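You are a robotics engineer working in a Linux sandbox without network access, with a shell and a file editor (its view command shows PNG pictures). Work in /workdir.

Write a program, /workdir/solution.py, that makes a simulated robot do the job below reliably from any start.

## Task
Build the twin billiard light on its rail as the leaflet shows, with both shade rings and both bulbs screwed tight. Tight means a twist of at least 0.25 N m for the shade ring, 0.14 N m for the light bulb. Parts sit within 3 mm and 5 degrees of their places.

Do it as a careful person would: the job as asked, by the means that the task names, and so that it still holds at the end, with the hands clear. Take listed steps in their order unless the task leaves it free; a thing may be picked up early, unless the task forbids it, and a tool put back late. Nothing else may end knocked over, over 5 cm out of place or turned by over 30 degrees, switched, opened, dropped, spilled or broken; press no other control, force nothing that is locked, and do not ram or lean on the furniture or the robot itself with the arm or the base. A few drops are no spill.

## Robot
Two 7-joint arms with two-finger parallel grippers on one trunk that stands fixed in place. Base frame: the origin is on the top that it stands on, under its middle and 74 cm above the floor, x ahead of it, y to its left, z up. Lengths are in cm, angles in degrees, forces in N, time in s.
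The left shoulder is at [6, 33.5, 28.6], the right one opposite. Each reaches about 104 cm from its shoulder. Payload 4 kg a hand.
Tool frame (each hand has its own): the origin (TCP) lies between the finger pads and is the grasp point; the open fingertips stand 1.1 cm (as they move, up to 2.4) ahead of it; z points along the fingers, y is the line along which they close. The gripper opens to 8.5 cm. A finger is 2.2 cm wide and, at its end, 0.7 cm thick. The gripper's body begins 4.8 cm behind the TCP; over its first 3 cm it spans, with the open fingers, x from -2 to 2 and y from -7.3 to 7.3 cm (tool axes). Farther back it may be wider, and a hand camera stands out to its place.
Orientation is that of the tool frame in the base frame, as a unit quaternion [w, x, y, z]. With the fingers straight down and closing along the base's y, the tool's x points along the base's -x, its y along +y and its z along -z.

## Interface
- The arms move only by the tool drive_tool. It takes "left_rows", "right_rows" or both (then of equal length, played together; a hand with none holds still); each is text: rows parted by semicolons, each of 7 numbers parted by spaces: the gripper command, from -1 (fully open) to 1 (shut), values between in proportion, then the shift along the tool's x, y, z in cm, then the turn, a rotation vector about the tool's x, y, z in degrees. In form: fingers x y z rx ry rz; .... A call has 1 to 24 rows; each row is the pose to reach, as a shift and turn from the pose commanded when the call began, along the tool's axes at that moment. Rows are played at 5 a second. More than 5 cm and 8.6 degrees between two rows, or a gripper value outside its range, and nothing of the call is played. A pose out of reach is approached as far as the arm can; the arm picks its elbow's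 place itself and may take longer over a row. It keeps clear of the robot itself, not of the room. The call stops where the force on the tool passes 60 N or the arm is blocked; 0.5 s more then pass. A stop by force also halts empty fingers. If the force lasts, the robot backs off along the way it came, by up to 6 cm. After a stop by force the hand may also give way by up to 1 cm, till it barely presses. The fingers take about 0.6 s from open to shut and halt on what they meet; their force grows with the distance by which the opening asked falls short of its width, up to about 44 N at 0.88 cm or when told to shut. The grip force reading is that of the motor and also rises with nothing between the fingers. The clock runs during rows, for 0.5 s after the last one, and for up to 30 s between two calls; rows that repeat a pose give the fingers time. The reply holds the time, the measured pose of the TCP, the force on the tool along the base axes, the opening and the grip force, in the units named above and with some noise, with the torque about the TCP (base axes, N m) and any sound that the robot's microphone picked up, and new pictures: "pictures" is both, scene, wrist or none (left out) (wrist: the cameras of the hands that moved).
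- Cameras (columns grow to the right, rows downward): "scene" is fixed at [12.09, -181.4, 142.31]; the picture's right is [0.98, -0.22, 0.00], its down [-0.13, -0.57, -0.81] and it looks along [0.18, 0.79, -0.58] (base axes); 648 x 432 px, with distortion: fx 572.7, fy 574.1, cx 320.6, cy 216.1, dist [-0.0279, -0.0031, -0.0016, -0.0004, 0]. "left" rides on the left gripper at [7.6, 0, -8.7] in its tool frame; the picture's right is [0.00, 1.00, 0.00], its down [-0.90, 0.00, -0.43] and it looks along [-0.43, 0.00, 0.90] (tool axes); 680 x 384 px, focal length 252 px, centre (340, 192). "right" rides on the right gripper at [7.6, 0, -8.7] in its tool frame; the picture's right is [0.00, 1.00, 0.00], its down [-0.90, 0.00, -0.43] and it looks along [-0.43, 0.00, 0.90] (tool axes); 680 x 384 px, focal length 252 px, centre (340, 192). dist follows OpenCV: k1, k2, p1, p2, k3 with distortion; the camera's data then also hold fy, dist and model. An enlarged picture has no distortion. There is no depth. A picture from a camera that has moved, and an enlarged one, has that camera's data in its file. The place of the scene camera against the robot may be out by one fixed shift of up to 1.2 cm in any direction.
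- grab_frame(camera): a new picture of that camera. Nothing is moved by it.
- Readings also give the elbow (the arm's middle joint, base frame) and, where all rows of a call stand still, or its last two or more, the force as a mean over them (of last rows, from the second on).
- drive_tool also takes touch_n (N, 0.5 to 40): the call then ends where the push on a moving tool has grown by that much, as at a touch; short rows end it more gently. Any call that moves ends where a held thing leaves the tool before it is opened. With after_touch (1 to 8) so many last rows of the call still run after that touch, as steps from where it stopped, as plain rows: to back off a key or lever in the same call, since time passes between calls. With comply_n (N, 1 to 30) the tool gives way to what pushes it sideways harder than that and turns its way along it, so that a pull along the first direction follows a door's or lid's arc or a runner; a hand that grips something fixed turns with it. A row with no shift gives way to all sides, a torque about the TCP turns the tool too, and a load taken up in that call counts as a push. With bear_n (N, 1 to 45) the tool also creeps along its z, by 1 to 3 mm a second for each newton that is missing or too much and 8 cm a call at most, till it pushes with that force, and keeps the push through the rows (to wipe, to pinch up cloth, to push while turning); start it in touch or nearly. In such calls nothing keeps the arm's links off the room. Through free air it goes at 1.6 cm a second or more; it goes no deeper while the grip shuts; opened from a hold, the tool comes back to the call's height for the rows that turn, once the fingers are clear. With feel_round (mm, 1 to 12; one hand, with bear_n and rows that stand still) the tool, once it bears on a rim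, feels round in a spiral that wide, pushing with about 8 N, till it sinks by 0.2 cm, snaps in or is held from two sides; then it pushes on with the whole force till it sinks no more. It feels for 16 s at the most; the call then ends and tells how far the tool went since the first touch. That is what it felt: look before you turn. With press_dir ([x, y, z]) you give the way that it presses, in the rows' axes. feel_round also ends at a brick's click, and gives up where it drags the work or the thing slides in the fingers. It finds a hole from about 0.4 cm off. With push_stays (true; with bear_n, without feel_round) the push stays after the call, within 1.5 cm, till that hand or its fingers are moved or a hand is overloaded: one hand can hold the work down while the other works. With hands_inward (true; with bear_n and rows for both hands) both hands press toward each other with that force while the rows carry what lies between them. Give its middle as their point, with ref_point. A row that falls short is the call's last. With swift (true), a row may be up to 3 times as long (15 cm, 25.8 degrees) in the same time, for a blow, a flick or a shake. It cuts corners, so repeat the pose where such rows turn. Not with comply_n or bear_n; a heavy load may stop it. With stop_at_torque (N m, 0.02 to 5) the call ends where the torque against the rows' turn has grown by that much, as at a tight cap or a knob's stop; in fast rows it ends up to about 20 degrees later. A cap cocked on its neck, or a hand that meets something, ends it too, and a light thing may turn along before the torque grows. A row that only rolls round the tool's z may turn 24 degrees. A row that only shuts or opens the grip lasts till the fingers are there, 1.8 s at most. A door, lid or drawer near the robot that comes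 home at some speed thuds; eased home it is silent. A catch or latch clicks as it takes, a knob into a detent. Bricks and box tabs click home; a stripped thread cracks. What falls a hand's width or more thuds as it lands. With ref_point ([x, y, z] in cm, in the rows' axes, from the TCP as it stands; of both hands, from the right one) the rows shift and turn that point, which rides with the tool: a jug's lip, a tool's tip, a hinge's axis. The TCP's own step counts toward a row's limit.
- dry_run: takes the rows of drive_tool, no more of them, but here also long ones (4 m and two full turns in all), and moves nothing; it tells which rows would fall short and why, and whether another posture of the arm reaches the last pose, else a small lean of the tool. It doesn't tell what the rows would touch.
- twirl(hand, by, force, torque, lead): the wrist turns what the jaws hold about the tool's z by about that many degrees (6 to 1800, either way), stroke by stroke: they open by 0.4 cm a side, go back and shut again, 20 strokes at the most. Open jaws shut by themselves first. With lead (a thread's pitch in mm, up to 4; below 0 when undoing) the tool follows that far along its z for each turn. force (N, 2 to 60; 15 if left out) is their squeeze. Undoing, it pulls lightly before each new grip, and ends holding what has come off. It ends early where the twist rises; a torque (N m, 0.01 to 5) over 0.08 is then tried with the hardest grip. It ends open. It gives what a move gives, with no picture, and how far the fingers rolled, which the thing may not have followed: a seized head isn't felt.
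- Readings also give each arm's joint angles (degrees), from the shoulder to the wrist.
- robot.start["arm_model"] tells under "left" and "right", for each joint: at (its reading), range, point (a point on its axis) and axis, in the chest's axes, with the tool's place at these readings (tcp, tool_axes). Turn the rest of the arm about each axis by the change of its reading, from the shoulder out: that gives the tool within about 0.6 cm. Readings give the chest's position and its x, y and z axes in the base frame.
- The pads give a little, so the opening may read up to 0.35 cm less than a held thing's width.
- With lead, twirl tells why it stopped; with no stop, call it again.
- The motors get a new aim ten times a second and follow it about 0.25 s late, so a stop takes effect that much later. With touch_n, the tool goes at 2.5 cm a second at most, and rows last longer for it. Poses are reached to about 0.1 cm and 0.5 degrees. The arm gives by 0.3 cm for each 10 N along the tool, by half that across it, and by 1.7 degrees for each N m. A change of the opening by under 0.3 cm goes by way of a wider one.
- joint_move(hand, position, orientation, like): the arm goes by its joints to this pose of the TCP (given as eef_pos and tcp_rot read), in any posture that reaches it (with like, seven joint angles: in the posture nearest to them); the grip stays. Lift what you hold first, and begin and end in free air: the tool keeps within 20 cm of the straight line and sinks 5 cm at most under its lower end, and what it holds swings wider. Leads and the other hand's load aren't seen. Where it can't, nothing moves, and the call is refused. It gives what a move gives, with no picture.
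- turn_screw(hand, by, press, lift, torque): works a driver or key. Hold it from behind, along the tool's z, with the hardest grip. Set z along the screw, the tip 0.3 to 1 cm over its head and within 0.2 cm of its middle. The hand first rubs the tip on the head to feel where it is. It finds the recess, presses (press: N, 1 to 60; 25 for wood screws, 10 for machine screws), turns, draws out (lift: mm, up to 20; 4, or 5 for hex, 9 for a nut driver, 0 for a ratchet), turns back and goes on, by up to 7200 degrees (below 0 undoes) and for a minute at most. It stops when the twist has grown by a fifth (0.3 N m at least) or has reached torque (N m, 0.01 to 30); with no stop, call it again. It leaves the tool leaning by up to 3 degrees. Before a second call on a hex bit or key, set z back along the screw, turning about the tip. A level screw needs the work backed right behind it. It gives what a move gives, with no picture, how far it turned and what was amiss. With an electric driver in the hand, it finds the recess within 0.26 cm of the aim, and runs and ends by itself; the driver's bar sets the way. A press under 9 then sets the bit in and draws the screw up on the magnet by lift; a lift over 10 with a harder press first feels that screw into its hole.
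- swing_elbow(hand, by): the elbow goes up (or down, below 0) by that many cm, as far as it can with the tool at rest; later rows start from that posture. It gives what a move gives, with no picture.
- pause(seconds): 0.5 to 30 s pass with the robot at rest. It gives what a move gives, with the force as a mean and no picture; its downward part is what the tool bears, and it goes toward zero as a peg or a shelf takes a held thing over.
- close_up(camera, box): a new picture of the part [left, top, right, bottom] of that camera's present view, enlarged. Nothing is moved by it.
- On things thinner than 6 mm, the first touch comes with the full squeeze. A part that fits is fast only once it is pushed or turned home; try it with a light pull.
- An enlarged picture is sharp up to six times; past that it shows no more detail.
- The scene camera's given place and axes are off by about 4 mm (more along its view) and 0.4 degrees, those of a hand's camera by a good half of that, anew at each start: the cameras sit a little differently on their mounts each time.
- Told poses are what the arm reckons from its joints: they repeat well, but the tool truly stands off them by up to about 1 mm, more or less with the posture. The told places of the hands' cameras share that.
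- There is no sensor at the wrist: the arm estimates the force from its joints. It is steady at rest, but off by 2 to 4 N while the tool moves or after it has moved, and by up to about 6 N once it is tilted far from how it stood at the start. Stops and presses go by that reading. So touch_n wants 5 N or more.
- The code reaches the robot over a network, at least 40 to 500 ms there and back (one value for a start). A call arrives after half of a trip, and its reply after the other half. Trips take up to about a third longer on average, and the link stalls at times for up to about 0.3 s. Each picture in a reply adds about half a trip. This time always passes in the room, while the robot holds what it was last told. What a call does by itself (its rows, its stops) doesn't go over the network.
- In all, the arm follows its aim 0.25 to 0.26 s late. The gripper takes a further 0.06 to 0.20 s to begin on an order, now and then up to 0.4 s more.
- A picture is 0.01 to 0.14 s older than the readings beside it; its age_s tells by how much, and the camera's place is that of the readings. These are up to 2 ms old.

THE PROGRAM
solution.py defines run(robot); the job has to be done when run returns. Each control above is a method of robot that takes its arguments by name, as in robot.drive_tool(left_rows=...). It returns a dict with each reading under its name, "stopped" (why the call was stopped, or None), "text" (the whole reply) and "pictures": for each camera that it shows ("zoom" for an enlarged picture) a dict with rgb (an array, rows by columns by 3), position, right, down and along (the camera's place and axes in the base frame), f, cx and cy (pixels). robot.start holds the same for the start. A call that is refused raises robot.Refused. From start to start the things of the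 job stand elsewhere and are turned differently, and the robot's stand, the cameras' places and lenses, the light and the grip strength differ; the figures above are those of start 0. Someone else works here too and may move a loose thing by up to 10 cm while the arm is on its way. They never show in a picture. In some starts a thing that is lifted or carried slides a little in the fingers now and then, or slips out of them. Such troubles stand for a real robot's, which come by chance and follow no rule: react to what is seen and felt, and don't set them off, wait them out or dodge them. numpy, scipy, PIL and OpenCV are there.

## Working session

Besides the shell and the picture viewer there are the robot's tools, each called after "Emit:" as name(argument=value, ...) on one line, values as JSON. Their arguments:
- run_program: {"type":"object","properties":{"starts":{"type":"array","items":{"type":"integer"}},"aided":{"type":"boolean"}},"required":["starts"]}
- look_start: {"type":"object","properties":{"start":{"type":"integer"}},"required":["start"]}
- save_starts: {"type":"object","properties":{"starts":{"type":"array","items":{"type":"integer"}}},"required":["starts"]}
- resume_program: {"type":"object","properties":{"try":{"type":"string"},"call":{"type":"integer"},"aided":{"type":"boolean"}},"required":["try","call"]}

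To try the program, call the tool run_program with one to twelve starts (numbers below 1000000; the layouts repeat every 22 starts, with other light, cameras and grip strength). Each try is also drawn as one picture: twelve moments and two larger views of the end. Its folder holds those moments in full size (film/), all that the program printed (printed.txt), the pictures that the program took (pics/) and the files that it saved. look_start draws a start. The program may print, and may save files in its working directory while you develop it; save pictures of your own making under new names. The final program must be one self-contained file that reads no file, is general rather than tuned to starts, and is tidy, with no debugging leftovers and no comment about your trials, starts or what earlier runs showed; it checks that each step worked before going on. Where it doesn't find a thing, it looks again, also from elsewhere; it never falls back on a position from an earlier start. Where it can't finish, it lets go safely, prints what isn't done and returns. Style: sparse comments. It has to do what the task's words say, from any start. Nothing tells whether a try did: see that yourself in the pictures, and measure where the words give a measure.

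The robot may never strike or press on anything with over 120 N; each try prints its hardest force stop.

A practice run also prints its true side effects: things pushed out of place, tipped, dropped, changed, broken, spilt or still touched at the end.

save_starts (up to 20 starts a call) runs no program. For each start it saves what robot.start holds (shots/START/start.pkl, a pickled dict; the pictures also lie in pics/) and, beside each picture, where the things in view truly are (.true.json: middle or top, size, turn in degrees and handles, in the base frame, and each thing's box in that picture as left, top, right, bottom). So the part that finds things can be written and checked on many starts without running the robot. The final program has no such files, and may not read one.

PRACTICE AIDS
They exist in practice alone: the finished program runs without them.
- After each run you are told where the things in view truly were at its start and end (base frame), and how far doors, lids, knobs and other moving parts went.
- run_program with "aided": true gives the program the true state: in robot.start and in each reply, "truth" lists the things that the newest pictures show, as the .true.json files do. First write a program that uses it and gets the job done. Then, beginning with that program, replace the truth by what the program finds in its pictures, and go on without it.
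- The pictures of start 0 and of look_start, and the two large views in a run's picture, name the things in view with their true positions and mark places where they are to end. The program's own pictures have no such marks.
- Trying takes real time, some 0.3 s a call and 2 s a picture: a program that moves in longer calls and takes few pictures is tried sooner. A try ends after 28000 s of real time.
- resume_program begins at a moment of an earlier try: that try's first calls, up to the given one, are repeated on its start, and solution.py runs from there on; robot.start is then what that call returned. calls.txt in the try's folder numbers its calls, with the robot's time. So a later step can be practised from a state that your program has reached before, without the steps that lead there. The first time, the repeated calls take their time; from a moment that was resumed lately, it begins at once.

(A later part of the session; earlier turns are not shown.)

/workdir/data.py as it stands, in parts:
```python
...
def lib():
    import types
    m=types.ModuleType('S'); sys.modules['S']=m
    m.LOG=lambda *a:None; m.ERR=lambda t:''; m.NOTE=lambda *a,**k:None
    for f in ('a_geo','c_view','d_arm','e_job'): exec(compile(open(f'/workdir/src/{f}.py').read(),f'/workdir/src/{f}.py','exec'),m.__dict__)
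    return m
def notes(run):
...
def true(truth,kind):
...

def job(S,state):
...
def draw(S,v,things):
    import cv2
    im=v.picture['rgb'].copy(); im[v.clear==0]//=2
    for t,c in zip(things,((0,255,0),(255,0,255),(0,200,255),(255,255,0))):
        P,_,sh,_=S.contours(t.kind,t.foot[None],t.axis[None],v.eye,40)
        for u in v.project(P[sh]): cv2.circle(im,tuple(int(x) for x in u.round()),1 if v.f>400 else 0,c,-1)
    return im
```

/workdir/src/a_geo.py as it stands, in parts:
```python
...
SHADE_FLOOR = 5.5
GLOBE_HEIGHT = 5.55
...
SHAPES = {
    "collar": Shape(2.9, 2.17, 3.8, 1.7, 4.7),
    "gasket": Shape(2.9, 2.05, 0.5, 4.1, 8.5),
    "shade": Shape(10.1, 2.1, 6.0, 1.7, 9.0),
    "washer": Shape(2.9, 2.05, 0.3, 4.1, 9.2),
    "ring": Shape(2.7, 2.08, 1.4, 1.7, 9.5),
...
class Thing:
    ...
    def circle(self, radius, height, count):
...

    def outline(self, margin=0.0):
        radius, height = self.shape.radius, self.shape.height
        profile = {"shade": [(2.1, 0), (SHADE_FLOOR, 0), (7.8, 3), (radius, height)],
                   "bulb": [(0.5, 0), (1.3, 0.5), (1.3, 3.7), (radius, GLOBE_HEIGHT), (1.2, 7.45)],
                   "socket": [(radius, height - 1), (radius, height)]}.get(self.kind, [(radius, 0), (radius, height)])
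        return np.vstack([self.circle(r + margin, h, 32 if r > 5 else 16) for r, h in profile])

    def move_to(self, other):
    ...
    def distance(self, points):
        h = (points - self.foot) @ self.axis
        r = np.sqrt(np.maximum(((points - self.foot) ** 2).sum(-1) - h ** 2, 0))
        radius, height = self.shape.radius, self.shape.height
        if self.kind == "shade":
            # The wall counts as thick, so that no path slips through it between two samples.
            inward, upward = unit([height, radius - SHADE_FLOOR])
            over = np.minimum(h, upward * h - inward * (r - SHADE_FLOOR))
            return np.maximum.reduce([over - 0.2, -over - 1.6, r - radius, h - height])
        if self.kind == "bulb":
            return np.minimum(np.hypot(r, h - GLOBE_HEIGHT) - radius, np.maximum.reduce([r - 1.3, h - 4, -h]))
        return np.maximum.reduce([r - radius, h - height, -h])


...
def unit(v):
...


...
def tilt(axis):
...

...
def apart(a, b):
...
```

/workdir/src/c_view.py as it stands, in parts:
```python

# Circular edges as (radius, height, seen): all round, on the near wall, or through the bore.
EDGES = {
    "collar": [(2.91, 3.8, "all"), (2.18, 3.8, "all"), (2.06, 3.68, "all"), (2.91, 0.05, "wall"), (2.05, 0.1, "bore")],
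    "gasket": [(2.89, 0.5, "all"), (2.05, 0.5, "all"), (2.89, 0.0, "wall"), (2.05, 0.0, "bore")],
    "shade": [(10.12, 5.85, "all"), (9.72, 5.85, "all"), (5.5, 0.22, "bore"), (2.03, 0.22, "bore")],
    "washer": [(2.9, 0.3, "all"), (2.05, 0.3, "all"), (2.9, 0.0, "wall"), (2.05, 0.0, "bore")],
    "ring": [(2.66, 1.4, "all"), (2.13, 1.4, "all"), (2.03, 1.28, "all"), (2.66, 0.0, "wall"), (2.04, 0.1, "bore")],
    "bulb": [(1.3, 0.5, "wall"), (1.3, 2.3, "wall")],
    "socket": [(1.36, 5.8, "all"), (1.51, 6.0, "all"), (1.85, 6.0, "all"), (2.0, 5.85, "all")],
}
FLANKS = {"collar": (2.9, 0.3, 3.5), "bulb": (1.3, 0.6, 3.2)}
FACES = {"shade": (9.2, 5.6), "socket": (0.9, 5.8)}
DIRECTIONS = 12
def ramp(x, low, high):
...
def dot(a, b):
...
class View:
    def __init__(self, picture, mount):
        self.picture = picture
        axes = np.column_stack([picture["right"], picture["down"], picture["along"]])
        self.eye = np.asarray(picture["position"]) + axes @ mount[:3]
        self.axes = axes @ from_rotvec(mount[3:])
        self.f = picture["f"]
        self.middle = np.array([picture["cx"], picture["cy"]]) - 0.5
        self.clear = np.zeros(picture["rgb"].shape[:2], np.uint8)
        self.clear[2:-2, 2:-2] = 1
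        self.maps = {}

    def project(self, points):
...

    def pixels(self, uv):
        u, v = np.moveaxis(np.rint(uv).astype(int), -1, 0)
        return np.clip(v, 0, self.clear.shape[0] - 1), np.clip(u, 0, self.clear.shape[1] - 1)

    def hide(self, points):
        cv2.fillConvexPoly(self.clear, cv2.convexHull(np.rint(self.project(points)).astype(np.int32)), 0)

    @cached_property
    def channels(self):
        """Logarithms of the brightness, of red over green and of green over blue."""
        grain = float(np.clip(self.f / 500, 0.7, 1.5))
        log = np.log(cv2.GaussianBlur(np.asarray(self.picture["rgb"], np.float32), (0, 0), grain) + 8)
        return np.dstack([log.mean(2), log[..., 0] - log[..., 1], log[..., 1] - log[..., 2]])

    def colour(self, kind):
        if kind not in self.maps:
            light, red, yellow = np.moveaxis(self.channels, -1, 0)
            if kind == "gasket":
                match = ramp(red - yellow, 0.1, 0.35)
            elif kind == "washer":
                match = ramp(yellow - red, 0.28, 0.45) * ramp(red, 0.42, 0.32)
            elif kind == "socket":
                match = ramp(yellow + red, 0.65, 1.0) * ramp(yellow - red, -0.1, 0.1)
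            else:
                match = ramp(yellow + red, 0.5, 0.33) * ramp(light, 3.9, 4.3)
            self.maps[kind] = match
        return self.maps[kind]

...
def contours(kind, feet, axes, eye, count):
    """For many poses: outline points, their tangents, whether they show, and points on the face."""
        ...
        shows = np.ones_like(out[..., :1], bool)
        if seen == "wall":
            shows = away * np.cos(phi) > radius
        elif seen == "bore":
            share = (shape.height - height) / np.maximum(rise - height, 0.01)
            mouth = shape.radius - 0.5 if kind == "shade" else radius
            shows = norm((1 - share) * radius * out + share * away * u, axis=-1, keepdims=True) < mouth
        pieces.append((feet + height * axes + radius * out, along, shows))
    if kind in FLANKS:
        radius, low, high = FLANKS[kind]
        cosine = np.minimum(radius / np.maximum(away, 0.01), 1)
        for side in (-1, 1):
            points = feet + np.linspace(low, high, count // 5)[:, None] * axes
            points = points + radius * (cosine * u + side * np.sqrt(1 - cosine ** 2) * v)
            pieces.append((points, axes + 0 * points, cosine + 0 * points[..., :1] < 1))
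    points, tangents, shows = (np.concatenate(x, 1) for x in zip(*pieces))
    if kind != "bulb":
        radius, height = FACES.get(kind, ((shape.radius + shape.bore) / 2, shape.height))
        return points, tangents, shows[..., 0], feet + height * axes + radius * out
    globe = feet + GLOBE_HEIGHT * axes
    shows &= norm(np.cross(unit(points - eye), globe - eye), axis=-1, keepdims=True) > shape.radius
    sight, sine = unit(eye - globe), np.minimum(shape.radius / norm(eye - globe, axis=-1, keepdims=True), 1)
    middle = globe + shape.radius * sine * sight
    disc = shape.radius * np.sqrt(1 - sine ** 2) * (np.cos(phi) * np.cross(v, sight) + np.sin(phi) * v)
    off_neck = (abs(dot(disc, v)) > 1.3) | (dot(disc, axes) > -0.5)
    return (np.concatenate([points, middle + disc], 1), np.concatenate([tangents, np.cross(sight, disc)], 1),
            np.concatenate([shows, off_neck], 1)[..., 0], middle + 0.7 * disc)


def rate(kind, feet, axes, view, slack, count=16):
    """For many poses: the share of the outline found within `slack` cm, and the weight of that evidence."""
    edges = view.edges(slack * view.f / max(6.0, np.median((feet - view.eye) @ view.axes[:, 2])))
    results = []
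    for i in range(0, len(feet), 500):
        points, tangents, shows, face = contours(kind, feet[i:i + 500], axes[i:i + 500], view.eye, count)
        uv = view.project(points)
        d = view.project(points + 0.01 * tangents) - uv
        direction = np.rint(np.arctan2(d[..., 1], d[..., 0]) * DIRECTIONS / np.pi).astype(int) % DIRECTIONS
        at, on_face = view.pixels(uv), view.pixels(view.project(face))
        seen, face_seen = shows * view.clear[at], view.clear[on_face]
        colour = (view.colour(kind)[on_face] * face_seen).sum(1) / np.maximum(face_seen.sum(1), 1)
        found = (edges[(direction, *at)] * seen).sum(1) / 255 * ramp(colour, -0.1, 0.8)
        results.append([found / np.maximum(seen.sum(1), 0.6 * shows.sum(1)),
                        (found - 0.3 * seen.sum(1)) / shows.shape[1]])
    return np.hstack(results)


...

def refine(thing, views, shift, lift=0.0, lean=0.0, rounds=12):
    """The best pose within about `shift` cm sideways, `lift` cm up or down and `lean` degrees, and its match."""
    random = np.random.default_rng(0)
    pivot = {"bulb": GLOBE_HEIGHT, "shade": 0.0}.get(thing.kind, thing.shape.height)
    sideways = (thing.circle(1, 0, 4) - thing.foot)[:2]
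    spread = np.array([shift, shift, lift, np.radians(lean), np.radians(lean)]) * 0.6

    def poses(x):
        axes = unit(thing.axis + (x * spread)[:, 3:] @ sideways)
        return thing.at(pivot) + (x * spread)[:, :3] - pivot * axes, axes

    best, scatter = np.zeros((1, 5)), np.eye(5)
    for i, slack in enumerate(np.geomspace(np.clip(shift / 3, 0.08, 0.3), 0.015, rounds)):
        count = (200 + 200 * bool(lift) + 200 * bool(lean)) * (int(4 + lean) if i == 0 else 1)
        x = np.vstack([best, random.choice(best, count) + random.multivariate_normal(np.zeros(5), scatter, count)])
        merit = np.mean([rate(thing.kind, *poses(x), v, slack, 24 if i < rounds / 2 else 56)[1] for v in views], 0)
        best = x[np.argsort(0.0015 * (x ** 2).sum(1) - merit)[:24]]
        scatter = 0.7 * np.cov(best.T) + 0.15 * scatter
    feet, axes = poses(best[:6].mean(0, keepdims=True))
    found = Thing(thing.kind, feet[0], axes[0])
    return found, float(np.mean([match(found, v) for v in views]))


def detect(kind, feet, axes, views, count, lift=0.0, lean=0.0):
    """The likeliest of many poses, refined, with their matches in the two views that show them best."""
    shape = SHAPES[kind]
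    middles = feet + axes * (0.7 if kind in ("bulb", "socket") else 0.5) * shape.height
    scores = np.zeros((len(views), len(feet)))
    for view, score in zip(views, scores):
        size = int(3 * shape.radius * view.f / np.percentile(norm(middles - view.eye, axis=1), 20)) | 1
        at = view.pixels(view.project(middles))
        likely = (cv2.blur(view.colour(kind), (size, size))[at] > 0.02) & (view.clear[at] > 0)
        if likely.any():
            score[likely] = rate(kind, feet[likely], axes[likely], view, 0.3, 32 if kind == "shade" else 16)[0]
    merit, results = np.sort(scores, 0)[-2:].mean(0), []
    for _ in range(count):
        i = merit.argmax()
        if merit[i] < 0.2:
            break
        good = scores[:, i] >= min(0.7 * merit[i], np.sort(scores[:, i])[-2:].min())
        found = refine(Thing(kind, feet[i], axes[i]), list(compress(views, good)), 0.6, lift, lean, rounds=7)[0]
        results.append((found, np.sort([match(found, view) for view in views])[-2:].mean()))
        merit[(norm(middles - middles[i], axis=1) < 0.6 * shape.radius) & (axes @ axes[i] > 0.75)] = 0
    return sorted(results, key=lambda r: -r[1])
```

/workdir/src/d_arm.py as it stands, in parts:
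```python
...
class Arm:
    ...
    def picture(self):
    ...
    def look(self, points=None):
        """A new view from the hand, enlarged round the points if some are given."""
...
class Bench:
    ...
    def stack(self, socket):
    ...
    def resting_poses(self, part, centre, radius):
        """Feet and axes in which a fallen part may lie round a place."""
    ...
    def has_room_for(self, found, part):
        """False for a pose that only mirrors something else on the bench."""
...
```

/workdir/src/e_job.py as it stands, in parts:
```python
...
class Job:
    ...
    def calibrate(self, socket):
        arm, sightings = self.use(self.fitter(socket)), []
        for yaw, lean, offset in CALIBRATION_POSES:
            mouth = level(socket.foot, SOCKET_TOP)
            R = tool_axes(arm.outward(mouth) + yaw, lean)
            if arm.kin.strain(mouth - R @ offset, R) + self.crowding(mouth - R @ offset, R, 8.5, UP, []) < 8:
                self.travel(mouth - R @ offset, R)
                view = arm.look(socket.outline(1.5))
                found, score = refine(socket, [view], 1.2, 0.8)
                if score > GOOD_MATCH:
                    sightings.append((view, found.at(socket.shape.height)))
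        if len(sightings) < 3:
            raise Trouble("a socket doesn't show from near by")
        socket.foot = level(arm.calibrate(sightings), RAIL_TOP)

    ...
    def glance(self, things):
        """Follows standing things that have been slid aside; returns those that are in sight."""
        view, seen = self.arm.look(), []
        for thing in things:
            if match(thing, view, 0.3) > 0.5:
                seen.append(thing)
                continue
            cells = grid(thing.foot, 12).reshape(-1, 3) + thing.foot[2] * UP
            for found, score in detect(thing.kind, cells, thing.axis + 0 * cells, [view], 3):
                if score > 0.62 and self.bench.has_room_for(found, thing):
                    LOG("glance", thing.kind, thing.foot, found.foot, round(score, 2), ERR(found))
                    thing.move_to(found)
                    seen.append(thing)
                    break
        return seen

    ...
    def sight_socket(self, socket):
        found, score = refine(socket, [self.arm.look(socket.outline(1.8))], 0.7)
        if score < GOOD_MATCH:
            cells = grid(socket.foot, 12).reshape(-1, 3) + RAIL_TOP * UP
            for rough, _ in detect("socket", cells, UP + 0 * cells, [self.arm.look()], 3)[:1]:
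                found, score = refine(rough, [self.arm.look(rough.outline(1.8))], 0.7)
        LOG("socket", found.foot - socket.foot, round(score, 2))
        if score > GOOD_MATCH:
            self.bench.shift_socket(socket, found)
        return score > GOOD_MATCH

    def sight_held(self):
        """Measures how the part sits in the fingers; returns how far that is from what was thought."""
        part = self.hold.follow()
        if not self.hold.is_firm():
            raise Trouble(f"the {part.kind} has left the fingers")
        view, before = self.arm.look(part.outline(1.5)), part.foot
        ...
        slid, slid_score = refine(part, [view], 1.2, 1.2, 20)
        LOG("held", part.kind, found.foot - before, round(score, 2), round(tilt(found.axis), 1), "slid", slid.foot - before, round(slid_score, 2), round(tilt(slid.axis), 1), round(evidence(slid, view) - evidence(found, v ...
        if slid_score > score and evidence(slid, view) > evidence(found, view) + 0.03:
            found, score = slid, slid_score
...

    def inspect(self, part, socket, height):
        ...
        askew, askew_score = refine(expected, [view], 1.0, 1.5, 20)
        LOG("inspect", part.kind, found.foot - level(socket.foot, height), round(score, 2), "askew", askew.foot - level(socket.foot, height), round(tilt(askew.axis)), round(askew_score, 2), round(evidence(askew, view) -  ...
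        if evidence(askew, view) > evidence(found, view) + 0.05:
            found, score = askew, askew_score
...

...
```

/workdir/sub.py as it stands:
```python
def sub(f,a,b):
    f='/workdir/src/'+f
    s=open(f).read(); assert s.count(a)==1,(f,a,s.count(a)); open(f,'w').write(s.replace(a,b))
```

View /tmp/m.png

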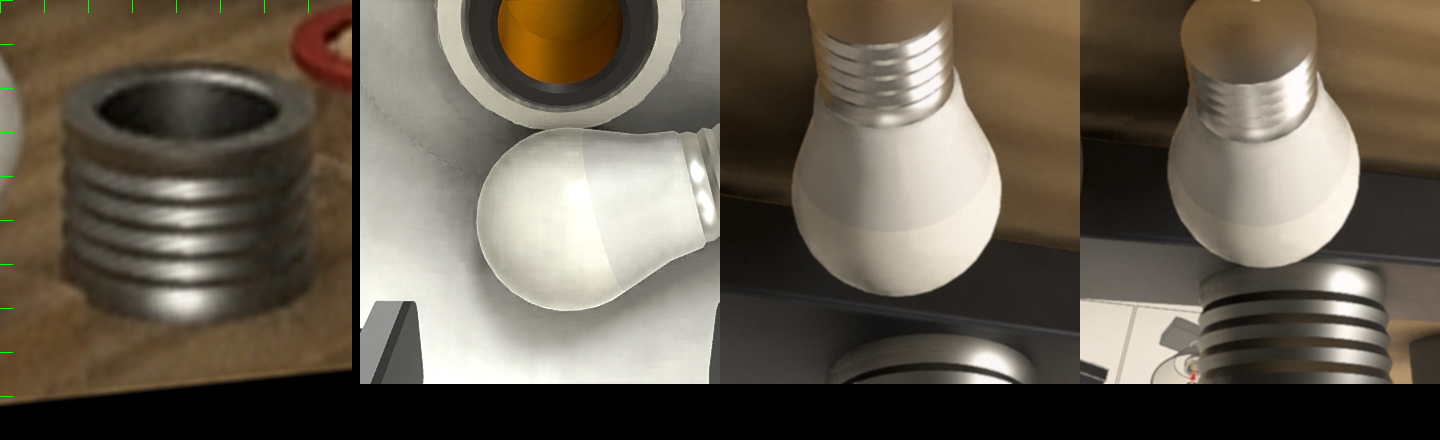

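```bash
cd /workdir && cp -r src dev/src_023 && cat > /tmp/e.py <<'EOF'
import sys; sys.path.insert(0,'/workdir')
from sub import sub
sub('a_geo.py','''    def outline(self, margin=0.0):
        radius, height = self.shape.radius, self.shape.height
        profile = {"shade": [(2.1, 0), (SHADE_FLOOR, 0), (7.8, 3), (radius, height)],
                   "bulb": [(0.5, 0), (1.3, 0.5), (1.3, 3.7), (radius, GLOBE_HEIGHT), (1.2, 7.45)],
                   "socket": [(radius, height - 1), (radius, height)]}.get(self.kind, [(radius, 0), (radius, height)])
        return np.vstack([self.circle(r + margin, h, 32 if r > 5 else 16) for r, h in profile])
''','''    def hoops(self, margin=0.0):
        radius, height = self.shape.radius, self.shape.height
        profile = {"shade": [(2.1, 0), (SHADE_FLOOR, 0), (7.8, 3), (radius, height)],
                   "bulb": [(1.3, 0.4), (1.45, 2.4), (radius, GLOBE_HEIGHT), (1.8, 6.9), (0.7, 7.7)]}
        return np.array([self.circle(r + margin, h, 32 if radius > 5 else 16)
                         for r, h in profile.get(self.kind, [(radius, 0), (radius, height)])])

    def outline(self, margin=0.0):
        return self.hoops(margin).reshape(-1, 3)
''')
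sub('a_geo.py','np.maximum.reduce([r - 1.3, h - 4, -h])','np.maximum.reduce([r - 1.4, h - 4, -h])')
sub('c_view.py','''(2.91, 0.05, "wall"), (2.05, 0.1, "bore")],''','''(2.91, 0.05, "wall"), (2.05, 0.1, "bore")]
              + [(2.88, height, "wall") for height in RIBS],''')
sub('c_view.py','''"bulb": [(1.3, 0.5, "wall"), (1.3, 2.3, "wall")],''','''"bulb": [(1.3, 0.5, "wall"), (1.3, 1.2, "wall"), (1.3, 1.75, "wall"), (1.4, 2.35, "wall")],''')
sub('c_view.py','''FLANKS = {"collar": (2.9, 0.3, 3.5), "bulb": (1.3, 0.6, 3.2)}
FACES = {''','''# Straight stretches of the side, from one (radius, height) to another.
FLANKS = {"collar": [((2.9, 0.3), (2.9, 3.5))], "bulb": [((1.3, 0.6), (1.3, 2.2)), ((1.44, 2.5), (2.02, 4.5))]}
FACES = {"collar": (2.5, 2.8), ''')
sub('c_view.py','# Circular edges','RIBS = (1.3, 2.5)\n# Circular edges')
sub('c_view.py','''    if kind in FLANKS:
        radius, low, high = FLANKS[kind]
        cosine = np.minimum(radius / np.maximum(away, 0.01), 1)
        for side in (-1, 1):
            points = feet + np.linspace(low, high, count // 5)[:, None] * axes
            points = points + radius * (cosine * u + side * np.sqrt(1 - cosine ** 2) * v)
            pieces.append((points, axes + 0 * points, cosine + 0 * points[..., :1] < 1))
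''','''    for (low, high), side in product(FLANKS.get(kind, []), (-1, 1)):
        radii, heights = np.linspace(low, high, count // 5).T[..., None]
        flare = (high[0] - low[0]) / (high[1] - low[1])
        cosine = np.clip((low[0] + flare * (rise - low[1])) / np.maximum(away, 0.01), -1, 1)
        normal = cosine * u + side * np.sqrt(1 - cosine ** 2) * v
        points = feet + heights * axes + radii * normal
        pieces.append((points, axes + flare * normal + 0 * points, abs(cosine) + 0 * radii < 1))
''')
sub('c_view.py','''    shows &= norm(np.cross(unit(points - eye), globe - eye), axis=-1, keepdims=True) > shape.radius
''','''    beside = norm(np.cross(unit(points - eye), globe - eye), axis=-1, keepdims=True) > shape.radius
    shows &= beside | (rise < 0)
''')
sub('c_view.py','''    off_neck = (abs(dot(disc, v)) > 1.3) | (dot(disc, axes) > -0.5)
''','''    off_neck = dot(middle + disc - globe, axes) > -0.9
''')
sub('c_view.py','''        self.clear = np.zeros(picture["rgb"].shape[:2], np.uint8)
        self.clear[2:-2, 2:-2] = 1
''','''        # How far each pixel sees before something known is in the way.
        self.range = np.zeros(picture["rgb"].shape[:2], np.float32)
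        self.range[2:-2, 2:-2] = np.inf
''')
s=open('/workdir/src/c_view.py').read()
a=s.index("    def pixels(self"); b=s.index("    @cached_property")
s=s[:a]+'''    def pixels(self, points):
        """Rows and columns of the points, and whether they can be seen."""
        u, v = np.moveaxis(np.rint(self.project(points)).astype(int), -1, 0)
        at = np.clip(v, 0, self.range.shape[0] - 1), np.clip(u, 0, self.range.shape[1] - 1)
        return at, abs(self.depth(points)) < self.range[at]

    def depth(self, points):
        return (points - self.eye) @ self.axes[:, 2]

    def hide(self, points):
        cv2.fillConvexPoly(self.range, cv2.convexHull(np.rint(self.project(points)).astype(np.int32)), 0)

    def block(self, things):
        facets = [np.stack([h[1:], h[:-1], np.roll(h[:-1], 1, 1), np.roll(h[1:], 1, 1)], 2).reshape(-1, 4, 3)
                  for h in (thing.hoops() for thing in things)]
        facets = np.vstack(facets)
        corners, depths = np.rint(self.project(facets)).astype(np.int32), self.depth(facets)
        drawn = np.full_like(self.range, np.inf)
        for i in np.argsort(-depths.max(1)):
            if depths[i].min() > 1:
                cv2.fillConvexPoly(drawn, corners[i], float(min(depths[i].max(), depths[i].min() + 2) + 0.8))
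        self.range = np.minimum(self.range, drawn)
        return self

'''+s[b:]
a=s.index("def rate(")
s=s[:a]+'''def rate(kind, feet, axes, view, slack, count):
    """For many poses, shares of the outline: found within `slack` cm, in sight, and facing the camera."""
    edges = view.edges(slack * view.f / max(6.0, np.median(view.depth(feet))))
    results = []
    for i in range(0, len(feet), 500):
        points, tangents, shows, face = contours(kind, feet[i:i + 500], axes[i:i + 500], view.eye, count)
        d = view.project(points + 0.01 * tangents) - view.project(points)
        direction = np.rint(np.arctan2(d[..., 1], d[..., 0]) * DIRECTIONS / np.pi).astype(int) % DIRECTIONS
        (at, seen), (on_face, face_seen) = view.pixels(points), view.pixels(face)
        colour = ((view.colour(kind)[on_face] * face_seen).sum(1) + 0.01) / (face_seen.sum(1) + 0.02)
        found = (edges[(direction, *at)] * (shows & seen)).mean(1) / 255 * ramp(colour, -0.1, 0.8)
        results.append([found, (shows & seen).mean(1), shows.mean(1)])
    return np.hstack(results)


def match(thing, views, slack=0.08):
    """The share of its outline that shows as it should."""
    found, seen, facing = sum(rate(thing.kind, thing.foot[None], thing.axis[None], view, max(slack, 25 / view.f), 56)
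                              for view in views)[:, 0]
    return float(found / max(seen, 0.6 * facing / np.sqrt(len(views))))


def evidence(kind, feet, axes, views, slack=0.04, count=56):
    """How much more of the outline shows than would by chance."""
    found, seen, _ = np.mean([rate(kind, np.array(feet), np.array(axes), view, slack, count) for view in views], 0)
    return found - 0.3 * seen


def advantage(thing, other, views):
    return np.subtract(*evidence(thing.kind, [thing.foot, other.foot], [thing.axis, other.axis], views))


'''+s[s.index("def refine("):s.index("def detect(")]+'''def detect(kind, feet, axes, views, count, lift=0.0, lean=0.0):
    """The likeliest of many poses, refined and best first, with their matches."""
    shape = SHAPES[kind]
    middles = feet + axes * (0.7 if kind in ("bulb", "socket") else 0.5) * shape.height
    alive, sightings, merit = np.ones(len(feet), bool), np.zeros(len(feet)), np.zeros(len(feet))
    for view in views:
        size = int(3 * shape.radius * view.f / np.percentile(norm(middles - view.eye, axis=1), 20)) | 1
        at, seen = view.pixels(middles)
        coloured = cv2.blur(view.colour(kind), (size, size))[at] > 0.02
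        merit -= 0.06 * (seen & ~coloured)
        sightings += seen & coloured
    for view in views:
        alive &= (merit > -0.1) & (sightings > 0)
        if alive.any():
            found, seen, _ = rate(kind, feet[alive], axes[alive], view, 0.3, 32 if kind == "shade" else 16)
            merit[alive] += np.maximum(found - 0.4 * seen, -0.07)
    results = []
    while len(results) < count and merit.max() > 0:
        i = merit.argmax()
        rough = Thing(kind, feet[i], axes[i])
        showing = [view for view in views if view.pixels(rough.outline())[1].mean() > 0.25] or views
        nearest = sorted(showing, key=lambda view: apart(view.eye, feet[i]))[:4 if lift else 2]
        found, score = refine(rough, nearest, 0.6, lift, lean, rounds=7)
        results.append((len(nearest) * evidence(kind, [found.foot], [found.axis], nearest, 0.1)[0], found, score))
        merit[(norm(middles - middles[i], axis=1) < 0.6 * shape.radius) & (axes @ axes[i] > 0.75)] = 0
    return [result[1:] for result in sorted(results, key=lambda result: -result[0])]
'''
open('/workdir/src/c_view.py','w').write(s)
sub('c_view.py','''np.mean([rate(thing.kind, *poses(x), v, slack, 24 if i < rounds / 2 else 56)[1] for v in views], 0)''','''evidence(thing.kind, *poses(x), views, slack, 24 if i < rounds / 2 else 56)''')
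sub('c_view.py','float(np.mean([match(found, v) for v in views]))','match(found, views)')
sub('c_view.py','''            else:
                match = ramp(yellow + red, 0.5, 0.33) * ramp(light, 3.9, 4.3)''','''            elif kind == "collar":
                glints = cv2.dilate(light, np.ones((int(self.f / 12),) * 2))
                match = ramp(yellow + red, 0.5, 0.33) * ramp(glints, 4.2, 4.6)
            else:
                match = ramp(yellow + red, 0.5, 0.33) * ramp(light, 3.9, 4.3)''')
sub('e_job.py','match(thing, view, 0.3)','match(thing, [view], 0.3)')
sub('e_job.py','if slid_score > score and evidence(slid, view) > evidence(found, view) + 0.03:','if slid_score > score and advantage(slid, found, [view]) > 0.03:')
sub('e_job.py','round(evidence(slid, view) - evidence(found, view), 3)','round(advantage(slid, found, [view]), 3)')
sub('e_job.py','round(evidence(askew, view) - evidence(found, view), 3)','round(advantage(askew, found, [view]), 3)')
sub('e_job.py','if evidence(askew, view) > evidence(found, view) + 0.05:','if advantage(askew, found, [view]) > 0.05:')
sub('e_job.py','arm.look(socket.outline(1.5))','arm.look(socket.hoops(1.7)[-1])')
sub('e_job.py','self.arm.look(socket.outline(1.8))','self.arm.look(socket.hoops(2.0)[-1])')
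sub('e_job.py','self.arm.look(rough.outline(1.8))','self.arm.look(rough.hoops(2.0)[-1])')
EOF
python /tmp/e.py; sed -i 's/im\[v.clear==0\]/im[v.range==0]/' data.py
cat > dev/v6.py <<'EOF'
import sys,time; sys.path.insert(0,'/workdir')
from data import *
S=lib()
# v6.py run:n,n ...
for a in sys.argv[1:]:
    r,ns=a.split(':'); N=notes(r)
    for k,n in enumerate(N):
        if n['tag']!='search' or (ns and str(n['n']) not in ns.split(',')): continue
        j=job(S,n['state']); part=j.todo[0][0]; t=time.time()
        V=[view(S,m).block([x for x in j.bench.sockets+j.bench.parts if x is not part]) for m in N[k-n['count']:k]]
        P=j.bench.resting_poses(part,n['place'],20); t1=time.time()
        res=[(f,s) for f,s in S.detect(part.kind,*P,V,10,0.8,12) if j.bench.has_room_for(f,part)]
        T=[x for m in N[k-n['count']:k] for x in true(m['truth'],part.kind) if all(np.linalg.norm(x[0]-o.at(o.shape.height/2))>1 for o in j.bench.parts if o is not part and o.kind==part.kind)]
        if not T: T=[(np.zeros(3),-1)]
        print(r[-2:],n['n'],part.kind,T[0][0],T[0][1],'|',*[f'{np.linalg.norm(f.at(f.shape.height/2)-T[0][0]):.1f}/{S.tilt(f.axis):.0f}/{s:.2f}' for f,s in res[:4]],f'{t1-t:.0f}+{time.time()-t1:.0f}s',flush=True)
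EOF
(python dev/v6.py 023_start0:74,85,124 023_start1: 023_start3: 023_start6: > /tmp/a.txt 2>&1 &  python dev/v6.py 023_start7:208,333,794,855 023_start8:294,320,380,486,496,546 023_start9:98,323,386,396,417 > /tmp/b.txt 2>&1; wait); cat /tmp/a.txt /tmp/b.txt
```

```text
t0 74 collar [52.3 10.6  7.6] 90 | 0.1/90/0.58 0.1/90/0.58 1.3/93/0.40 3.1/90/0.40 1+46s
t0 85 collar [52.3 10.6  7.6] 90 | 0.1/90/0.56 6.6/68/0.48 6.9/70/0.48 0.1/90/0.55 1+23s
t0 124 collar [52.3 10.6  7.6] 90 | 0.1/90/0.56 0.1/90/0.56 0.1/89/0.55 7.3/96/0.41 1+40s
t1 74 collar [60.4  7.4  3.6] 0 | 0.1/1/0.66 0.1/2/0.65 13.4/75/0.42 14.5/86/0.44 1+42s
t1 134 collar [ 42.8 -13.1   3.6] 0 | 0.1/1/0.65 0.1/1/0.65 19.1/52/0.42 17.4/52/0.41 1+37s
t1 207 gasket [ 39.3 -11.    3.6] 36 | 0.0/36/0.81 0.2/41/0.72 0.2/27/0.64 0.4/47/0.28 1+6s
t1 280 gasket [49.7 17.2  2. ] 180 | 0.0/1/0.77 0.0/1/0.77 0.0/2/0.77 0.1/8/0.73 1+10s
t3 155 gasket [ 38.8 -11.2   3.7] 38 | 0.1/38/0.80 0.1/41/0.76 0.2/36/0.72 0.1/27/0.61 1+8s
t3 230 gasket [66.4  9.7  2. ] 0 | 0.1/0/0.83 0.2/7/0.80 0.2/12/0.73 0.2/16/0.66 1+7s
t3 294 shade [69.5 28.2  4.7] 0 | 0.1/0/0.78 14.5/27/0.36 13.8/27/0.34 14.9/28/0.31 1+38s
t3 357 shade [ 25.5 -16.8   4.7] 0 | 0.1/0/0.73 20.0/33/0.35 24.5/41/0.21 23.9/40/0.31 1+32s
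t6 323 washer [ 35.7 -21.4   1.9] 0 | 0.1/1/0.85 0.1/4/0.84 0.1/10/0.78 0.5/15/0.68 1+7s
t6 347 washer [ 34.6 -22.1   1.9] 0 | 0.1/1/0.82 0.2/14/0.74 0.1/12/0.72 0.3/13/0.69 1+10s
t6 411 washer [69.9 14.3  1.9] 0 | 0.1/1/0.85 0.1/9/0.80 0.4/17/0.68 0.2/23/0.65 1+9s
t6 487 ring [73.8 17.5  2.4] 0 | 0.1/3/0.77 0.1/1/0.77 0.2/5/0.76 0.2/19/0.71 1+18s
t6 541 ring [ 30.9 -27.8   2.4] 0 | 0.0/0/0.74 0.1/3/0.73 17.6/59/0.51 15.1/59/0.49 1+16s
t7 208 gasket [47.7 17.4  2. ] 180 | 0.1/0/0.80 0.1/1/0.79 0.1/8/0.75 0.1/8/0.74 1+13s
t7 333 washer [35.2 -8.4 10.7] 28 | 0.1/25/0.77 0.2/27/0.77 0.1/28/0.68 9.6/13/0.10 1+11s
t7 794 bulb [42.3 -6.8 12.6] 43 | 0.1/43/0.59 14.5/59/0.37 12.7/63/0.35 15.8/69/0.34 1+38s
t7 855 bulb [50.   8.8  6.6] 80 | 2.5/16/0.49 8.4/35/0.34 2.8/65/0.32 8.0/72/0.31 1+40s
t8 294 ring [55.5 13.   9.9] 180 | 0.1/0/0.72 0.1/0/0.72 0.1/1/0.72 10.3/31/0.51 1+27s
t8 320 ring [ 31.1 -27.2   2.4] 0 | 0.1/1/0.72 0.3/24/0.58 16.2/60/0.53 17.0/59/0.55 1+18s
t8 380 bulb [47.1 -8.4  3.6] 80 | 0.2/76/0.41 3.0/65/0.47 1.8/50/0.41 1.2/99/0.33 1+39s
t8 486 bulb [53.6 16.9 11.7] 90 | 19.9/71/0.34 18.5/72/0.33 17.2/62/0.28 15.4/63/0.27 1+39s
t8 496 bulb [53.6 16.9 11.7] 90 | 0.2/93/0.53 0.3/80/0.53 5.3/13/0.41 1.2/61/0.47 1+39s
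t8 546 bulb [54.4 17.  11.3] 75 | 0.1/76/0.50 0.1/77/0.50 0.1/75/0.50 0.8/51/0.37 1+41s
t9 98 collar [ 46.  -13.2   3.6] 0 | 0.1/1/0.66 0.7/16/0.49 15.9/40/0.50 15.4/34/0.46 1+36s
t9 323 bulb [49.6 -9.4  5.6] 0 | 0.1/1/0.51 18.4/71/0.45 13.0/64/0.34 14.9/70/0.31 1+40s
t9 386 bulb [53.  16.7 11.8] 105 | 19.5/71/0.34 18.0/34/0.33 17.9/71/0.32 15.0/63/0.28 1+34s
t9 396 bulb [53.  16.7 11.8] 105 | 0.1/106/0.49 1.5/73/0.46 1.6/69/0.44 1.0/90/0.40 1+35s
t9 417 bulb [53.  16.7 11.8] 105 | 0.1/105/0.50 0.7/85/0.38 0.6/89/0.35 0.8/75/0.35 1+45s
```

```bash
cd /workdir; cat > /tmp/p.py <<'EOF'
import sys; sys.path.insert(0,'/workdir')
from data import *
S=lib()
def prof(n,kind,guess,r,hs):
    v=view(S,n); f,s=S.refine(guess,[v],0.5,0.5,8); E,F=S.EDGES[kind],S.FLANKS.pop(kind)
    out=[]
    for h in hs:
        P=f.circle(r,h,72); T=np.cross(f.axis,P-f.at(h)); ok=((v.eye-P)*(P-f.at(h))).sum(1)>0
        d=v.project(P+0.01*T)-v.project(P); di=np.rint(np.arctan2(d[:,1],d[:,0])*12/np.pi).astype(int)%12
        at,seen=v.pixels(P); out.append(int((v.edges(0)[(di,*at)]*(ok&seen)).sum()/max(1,(ok&seen).sum())/25.6))
    S.FLANKS[kind]=F
    print(n['n'],n['by'],round(s,2),round(S.tilt(f.axis)),''.join(map(str,out)))
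for r,kind,lo,hi in (('023_start8','bulb',381,440),('023_start7','bulb',795,820),('023_start0','collar',155,183),('023_start1','collar',75,100)):
    for n in notes(r):
        if lo<n['n']<hi and n['by'] in('confirm','sight_held') and n.get('file'):
            j=job(S,n['state']); prof(n,kind,j.todo[0][0],1.3 if kind=='bulb' else 2.88,np.arange(0,3.9,0.05))
print(' '*20+'0         .5        1         1.5       2         2.5       3         3.5')
EOF
python /tmp/p.py | awk '{printf "%4s %-10s %4s %3s %s\n",$1,$2,$3,$4,$5}' | head -24
```

```text
 383 confirm    0.58 122 111111111111112111111111211111111111111112222222222111111111111111111100000000
 385 confirm    0.57 117 112222111111112222222222222222222222222111111111111111111111000000000000000000
 387 confirm    0.67 116 222222111111111111111111111111100000000001111100000000000000000000000000000000
 391 confirm    0.49 120 000000000000100000111112222222111111110100000000000000000000000000000000000000
 393 confirm    0.46 129 000112111221111000110011111011100000000000000000000000000000000000000000000000
 395 confirm    0.51 130 000000000000000000000001111121110101111000000000000000000000100000000000000000
 408 confirm     0.6  99 112312212231221223112222321122211001000000000000000000000000000000000000000000
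 410 confirm    0.75  83 000000410140023013001411400141141004214101011113110000000000000000000000000000
 412 confirm    0.78  81 000000331140005114000521410033132001413301111013211000000000000000000000000000
 426 confirm    0.74  80 222235678754332221111111100000000000001112344320000011100000000000000000000000
 428 confirm     0.8  80 000011223455432110000000110000111111222222211100000000000000000000000000000000
 430 confirm    0.88  82 000111122121222222111111222222211122223322223333333333322222222222122222111110
 437 sight_held 0.89  89 000011111222222110000000111111111111111222222222211111111111121221222222222222
 798 confirm    0.82  40 123752111342510015243001252510114234000262022353110001111111111000000000000000
 800 confirm    0.83  40 224631001433300015152000341500014243000351111243110000000010000000000000000000
 802 confirm     0.8  40 112551000343400015242000241500014232000251221132100000000110000000000000000000
 806 sight_held 0.78  42 111231000261400005242000251500005232000241100141000000000000000000000000000000
 813 sight_held 0.74   3 111120000413200023140000412300013131000321101220100000001110000000000000000000
 817 sight_held 0.76   4 012541001433410015132000341510014242000210000120000000000110000000000000000000
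 159 confirm    0.83  90 432211100000011123333211100001111111111111111111111111111111122334543223444432
 161 confirm    0.87  90 222111111111110010000000011100000000001000110111112223333444444444333222212221
 163 confirm    0.88  90 000000000000000000000000000000000000000000000000000000000000000000000000000000
 169 sight_held 0.86  85 111123333345544444445566666555556677777778887778888877777777777888899999888888
  77 confirm    0.85   0 544332111111122233333222211111111111111112222221111111122221112223333345677754
```

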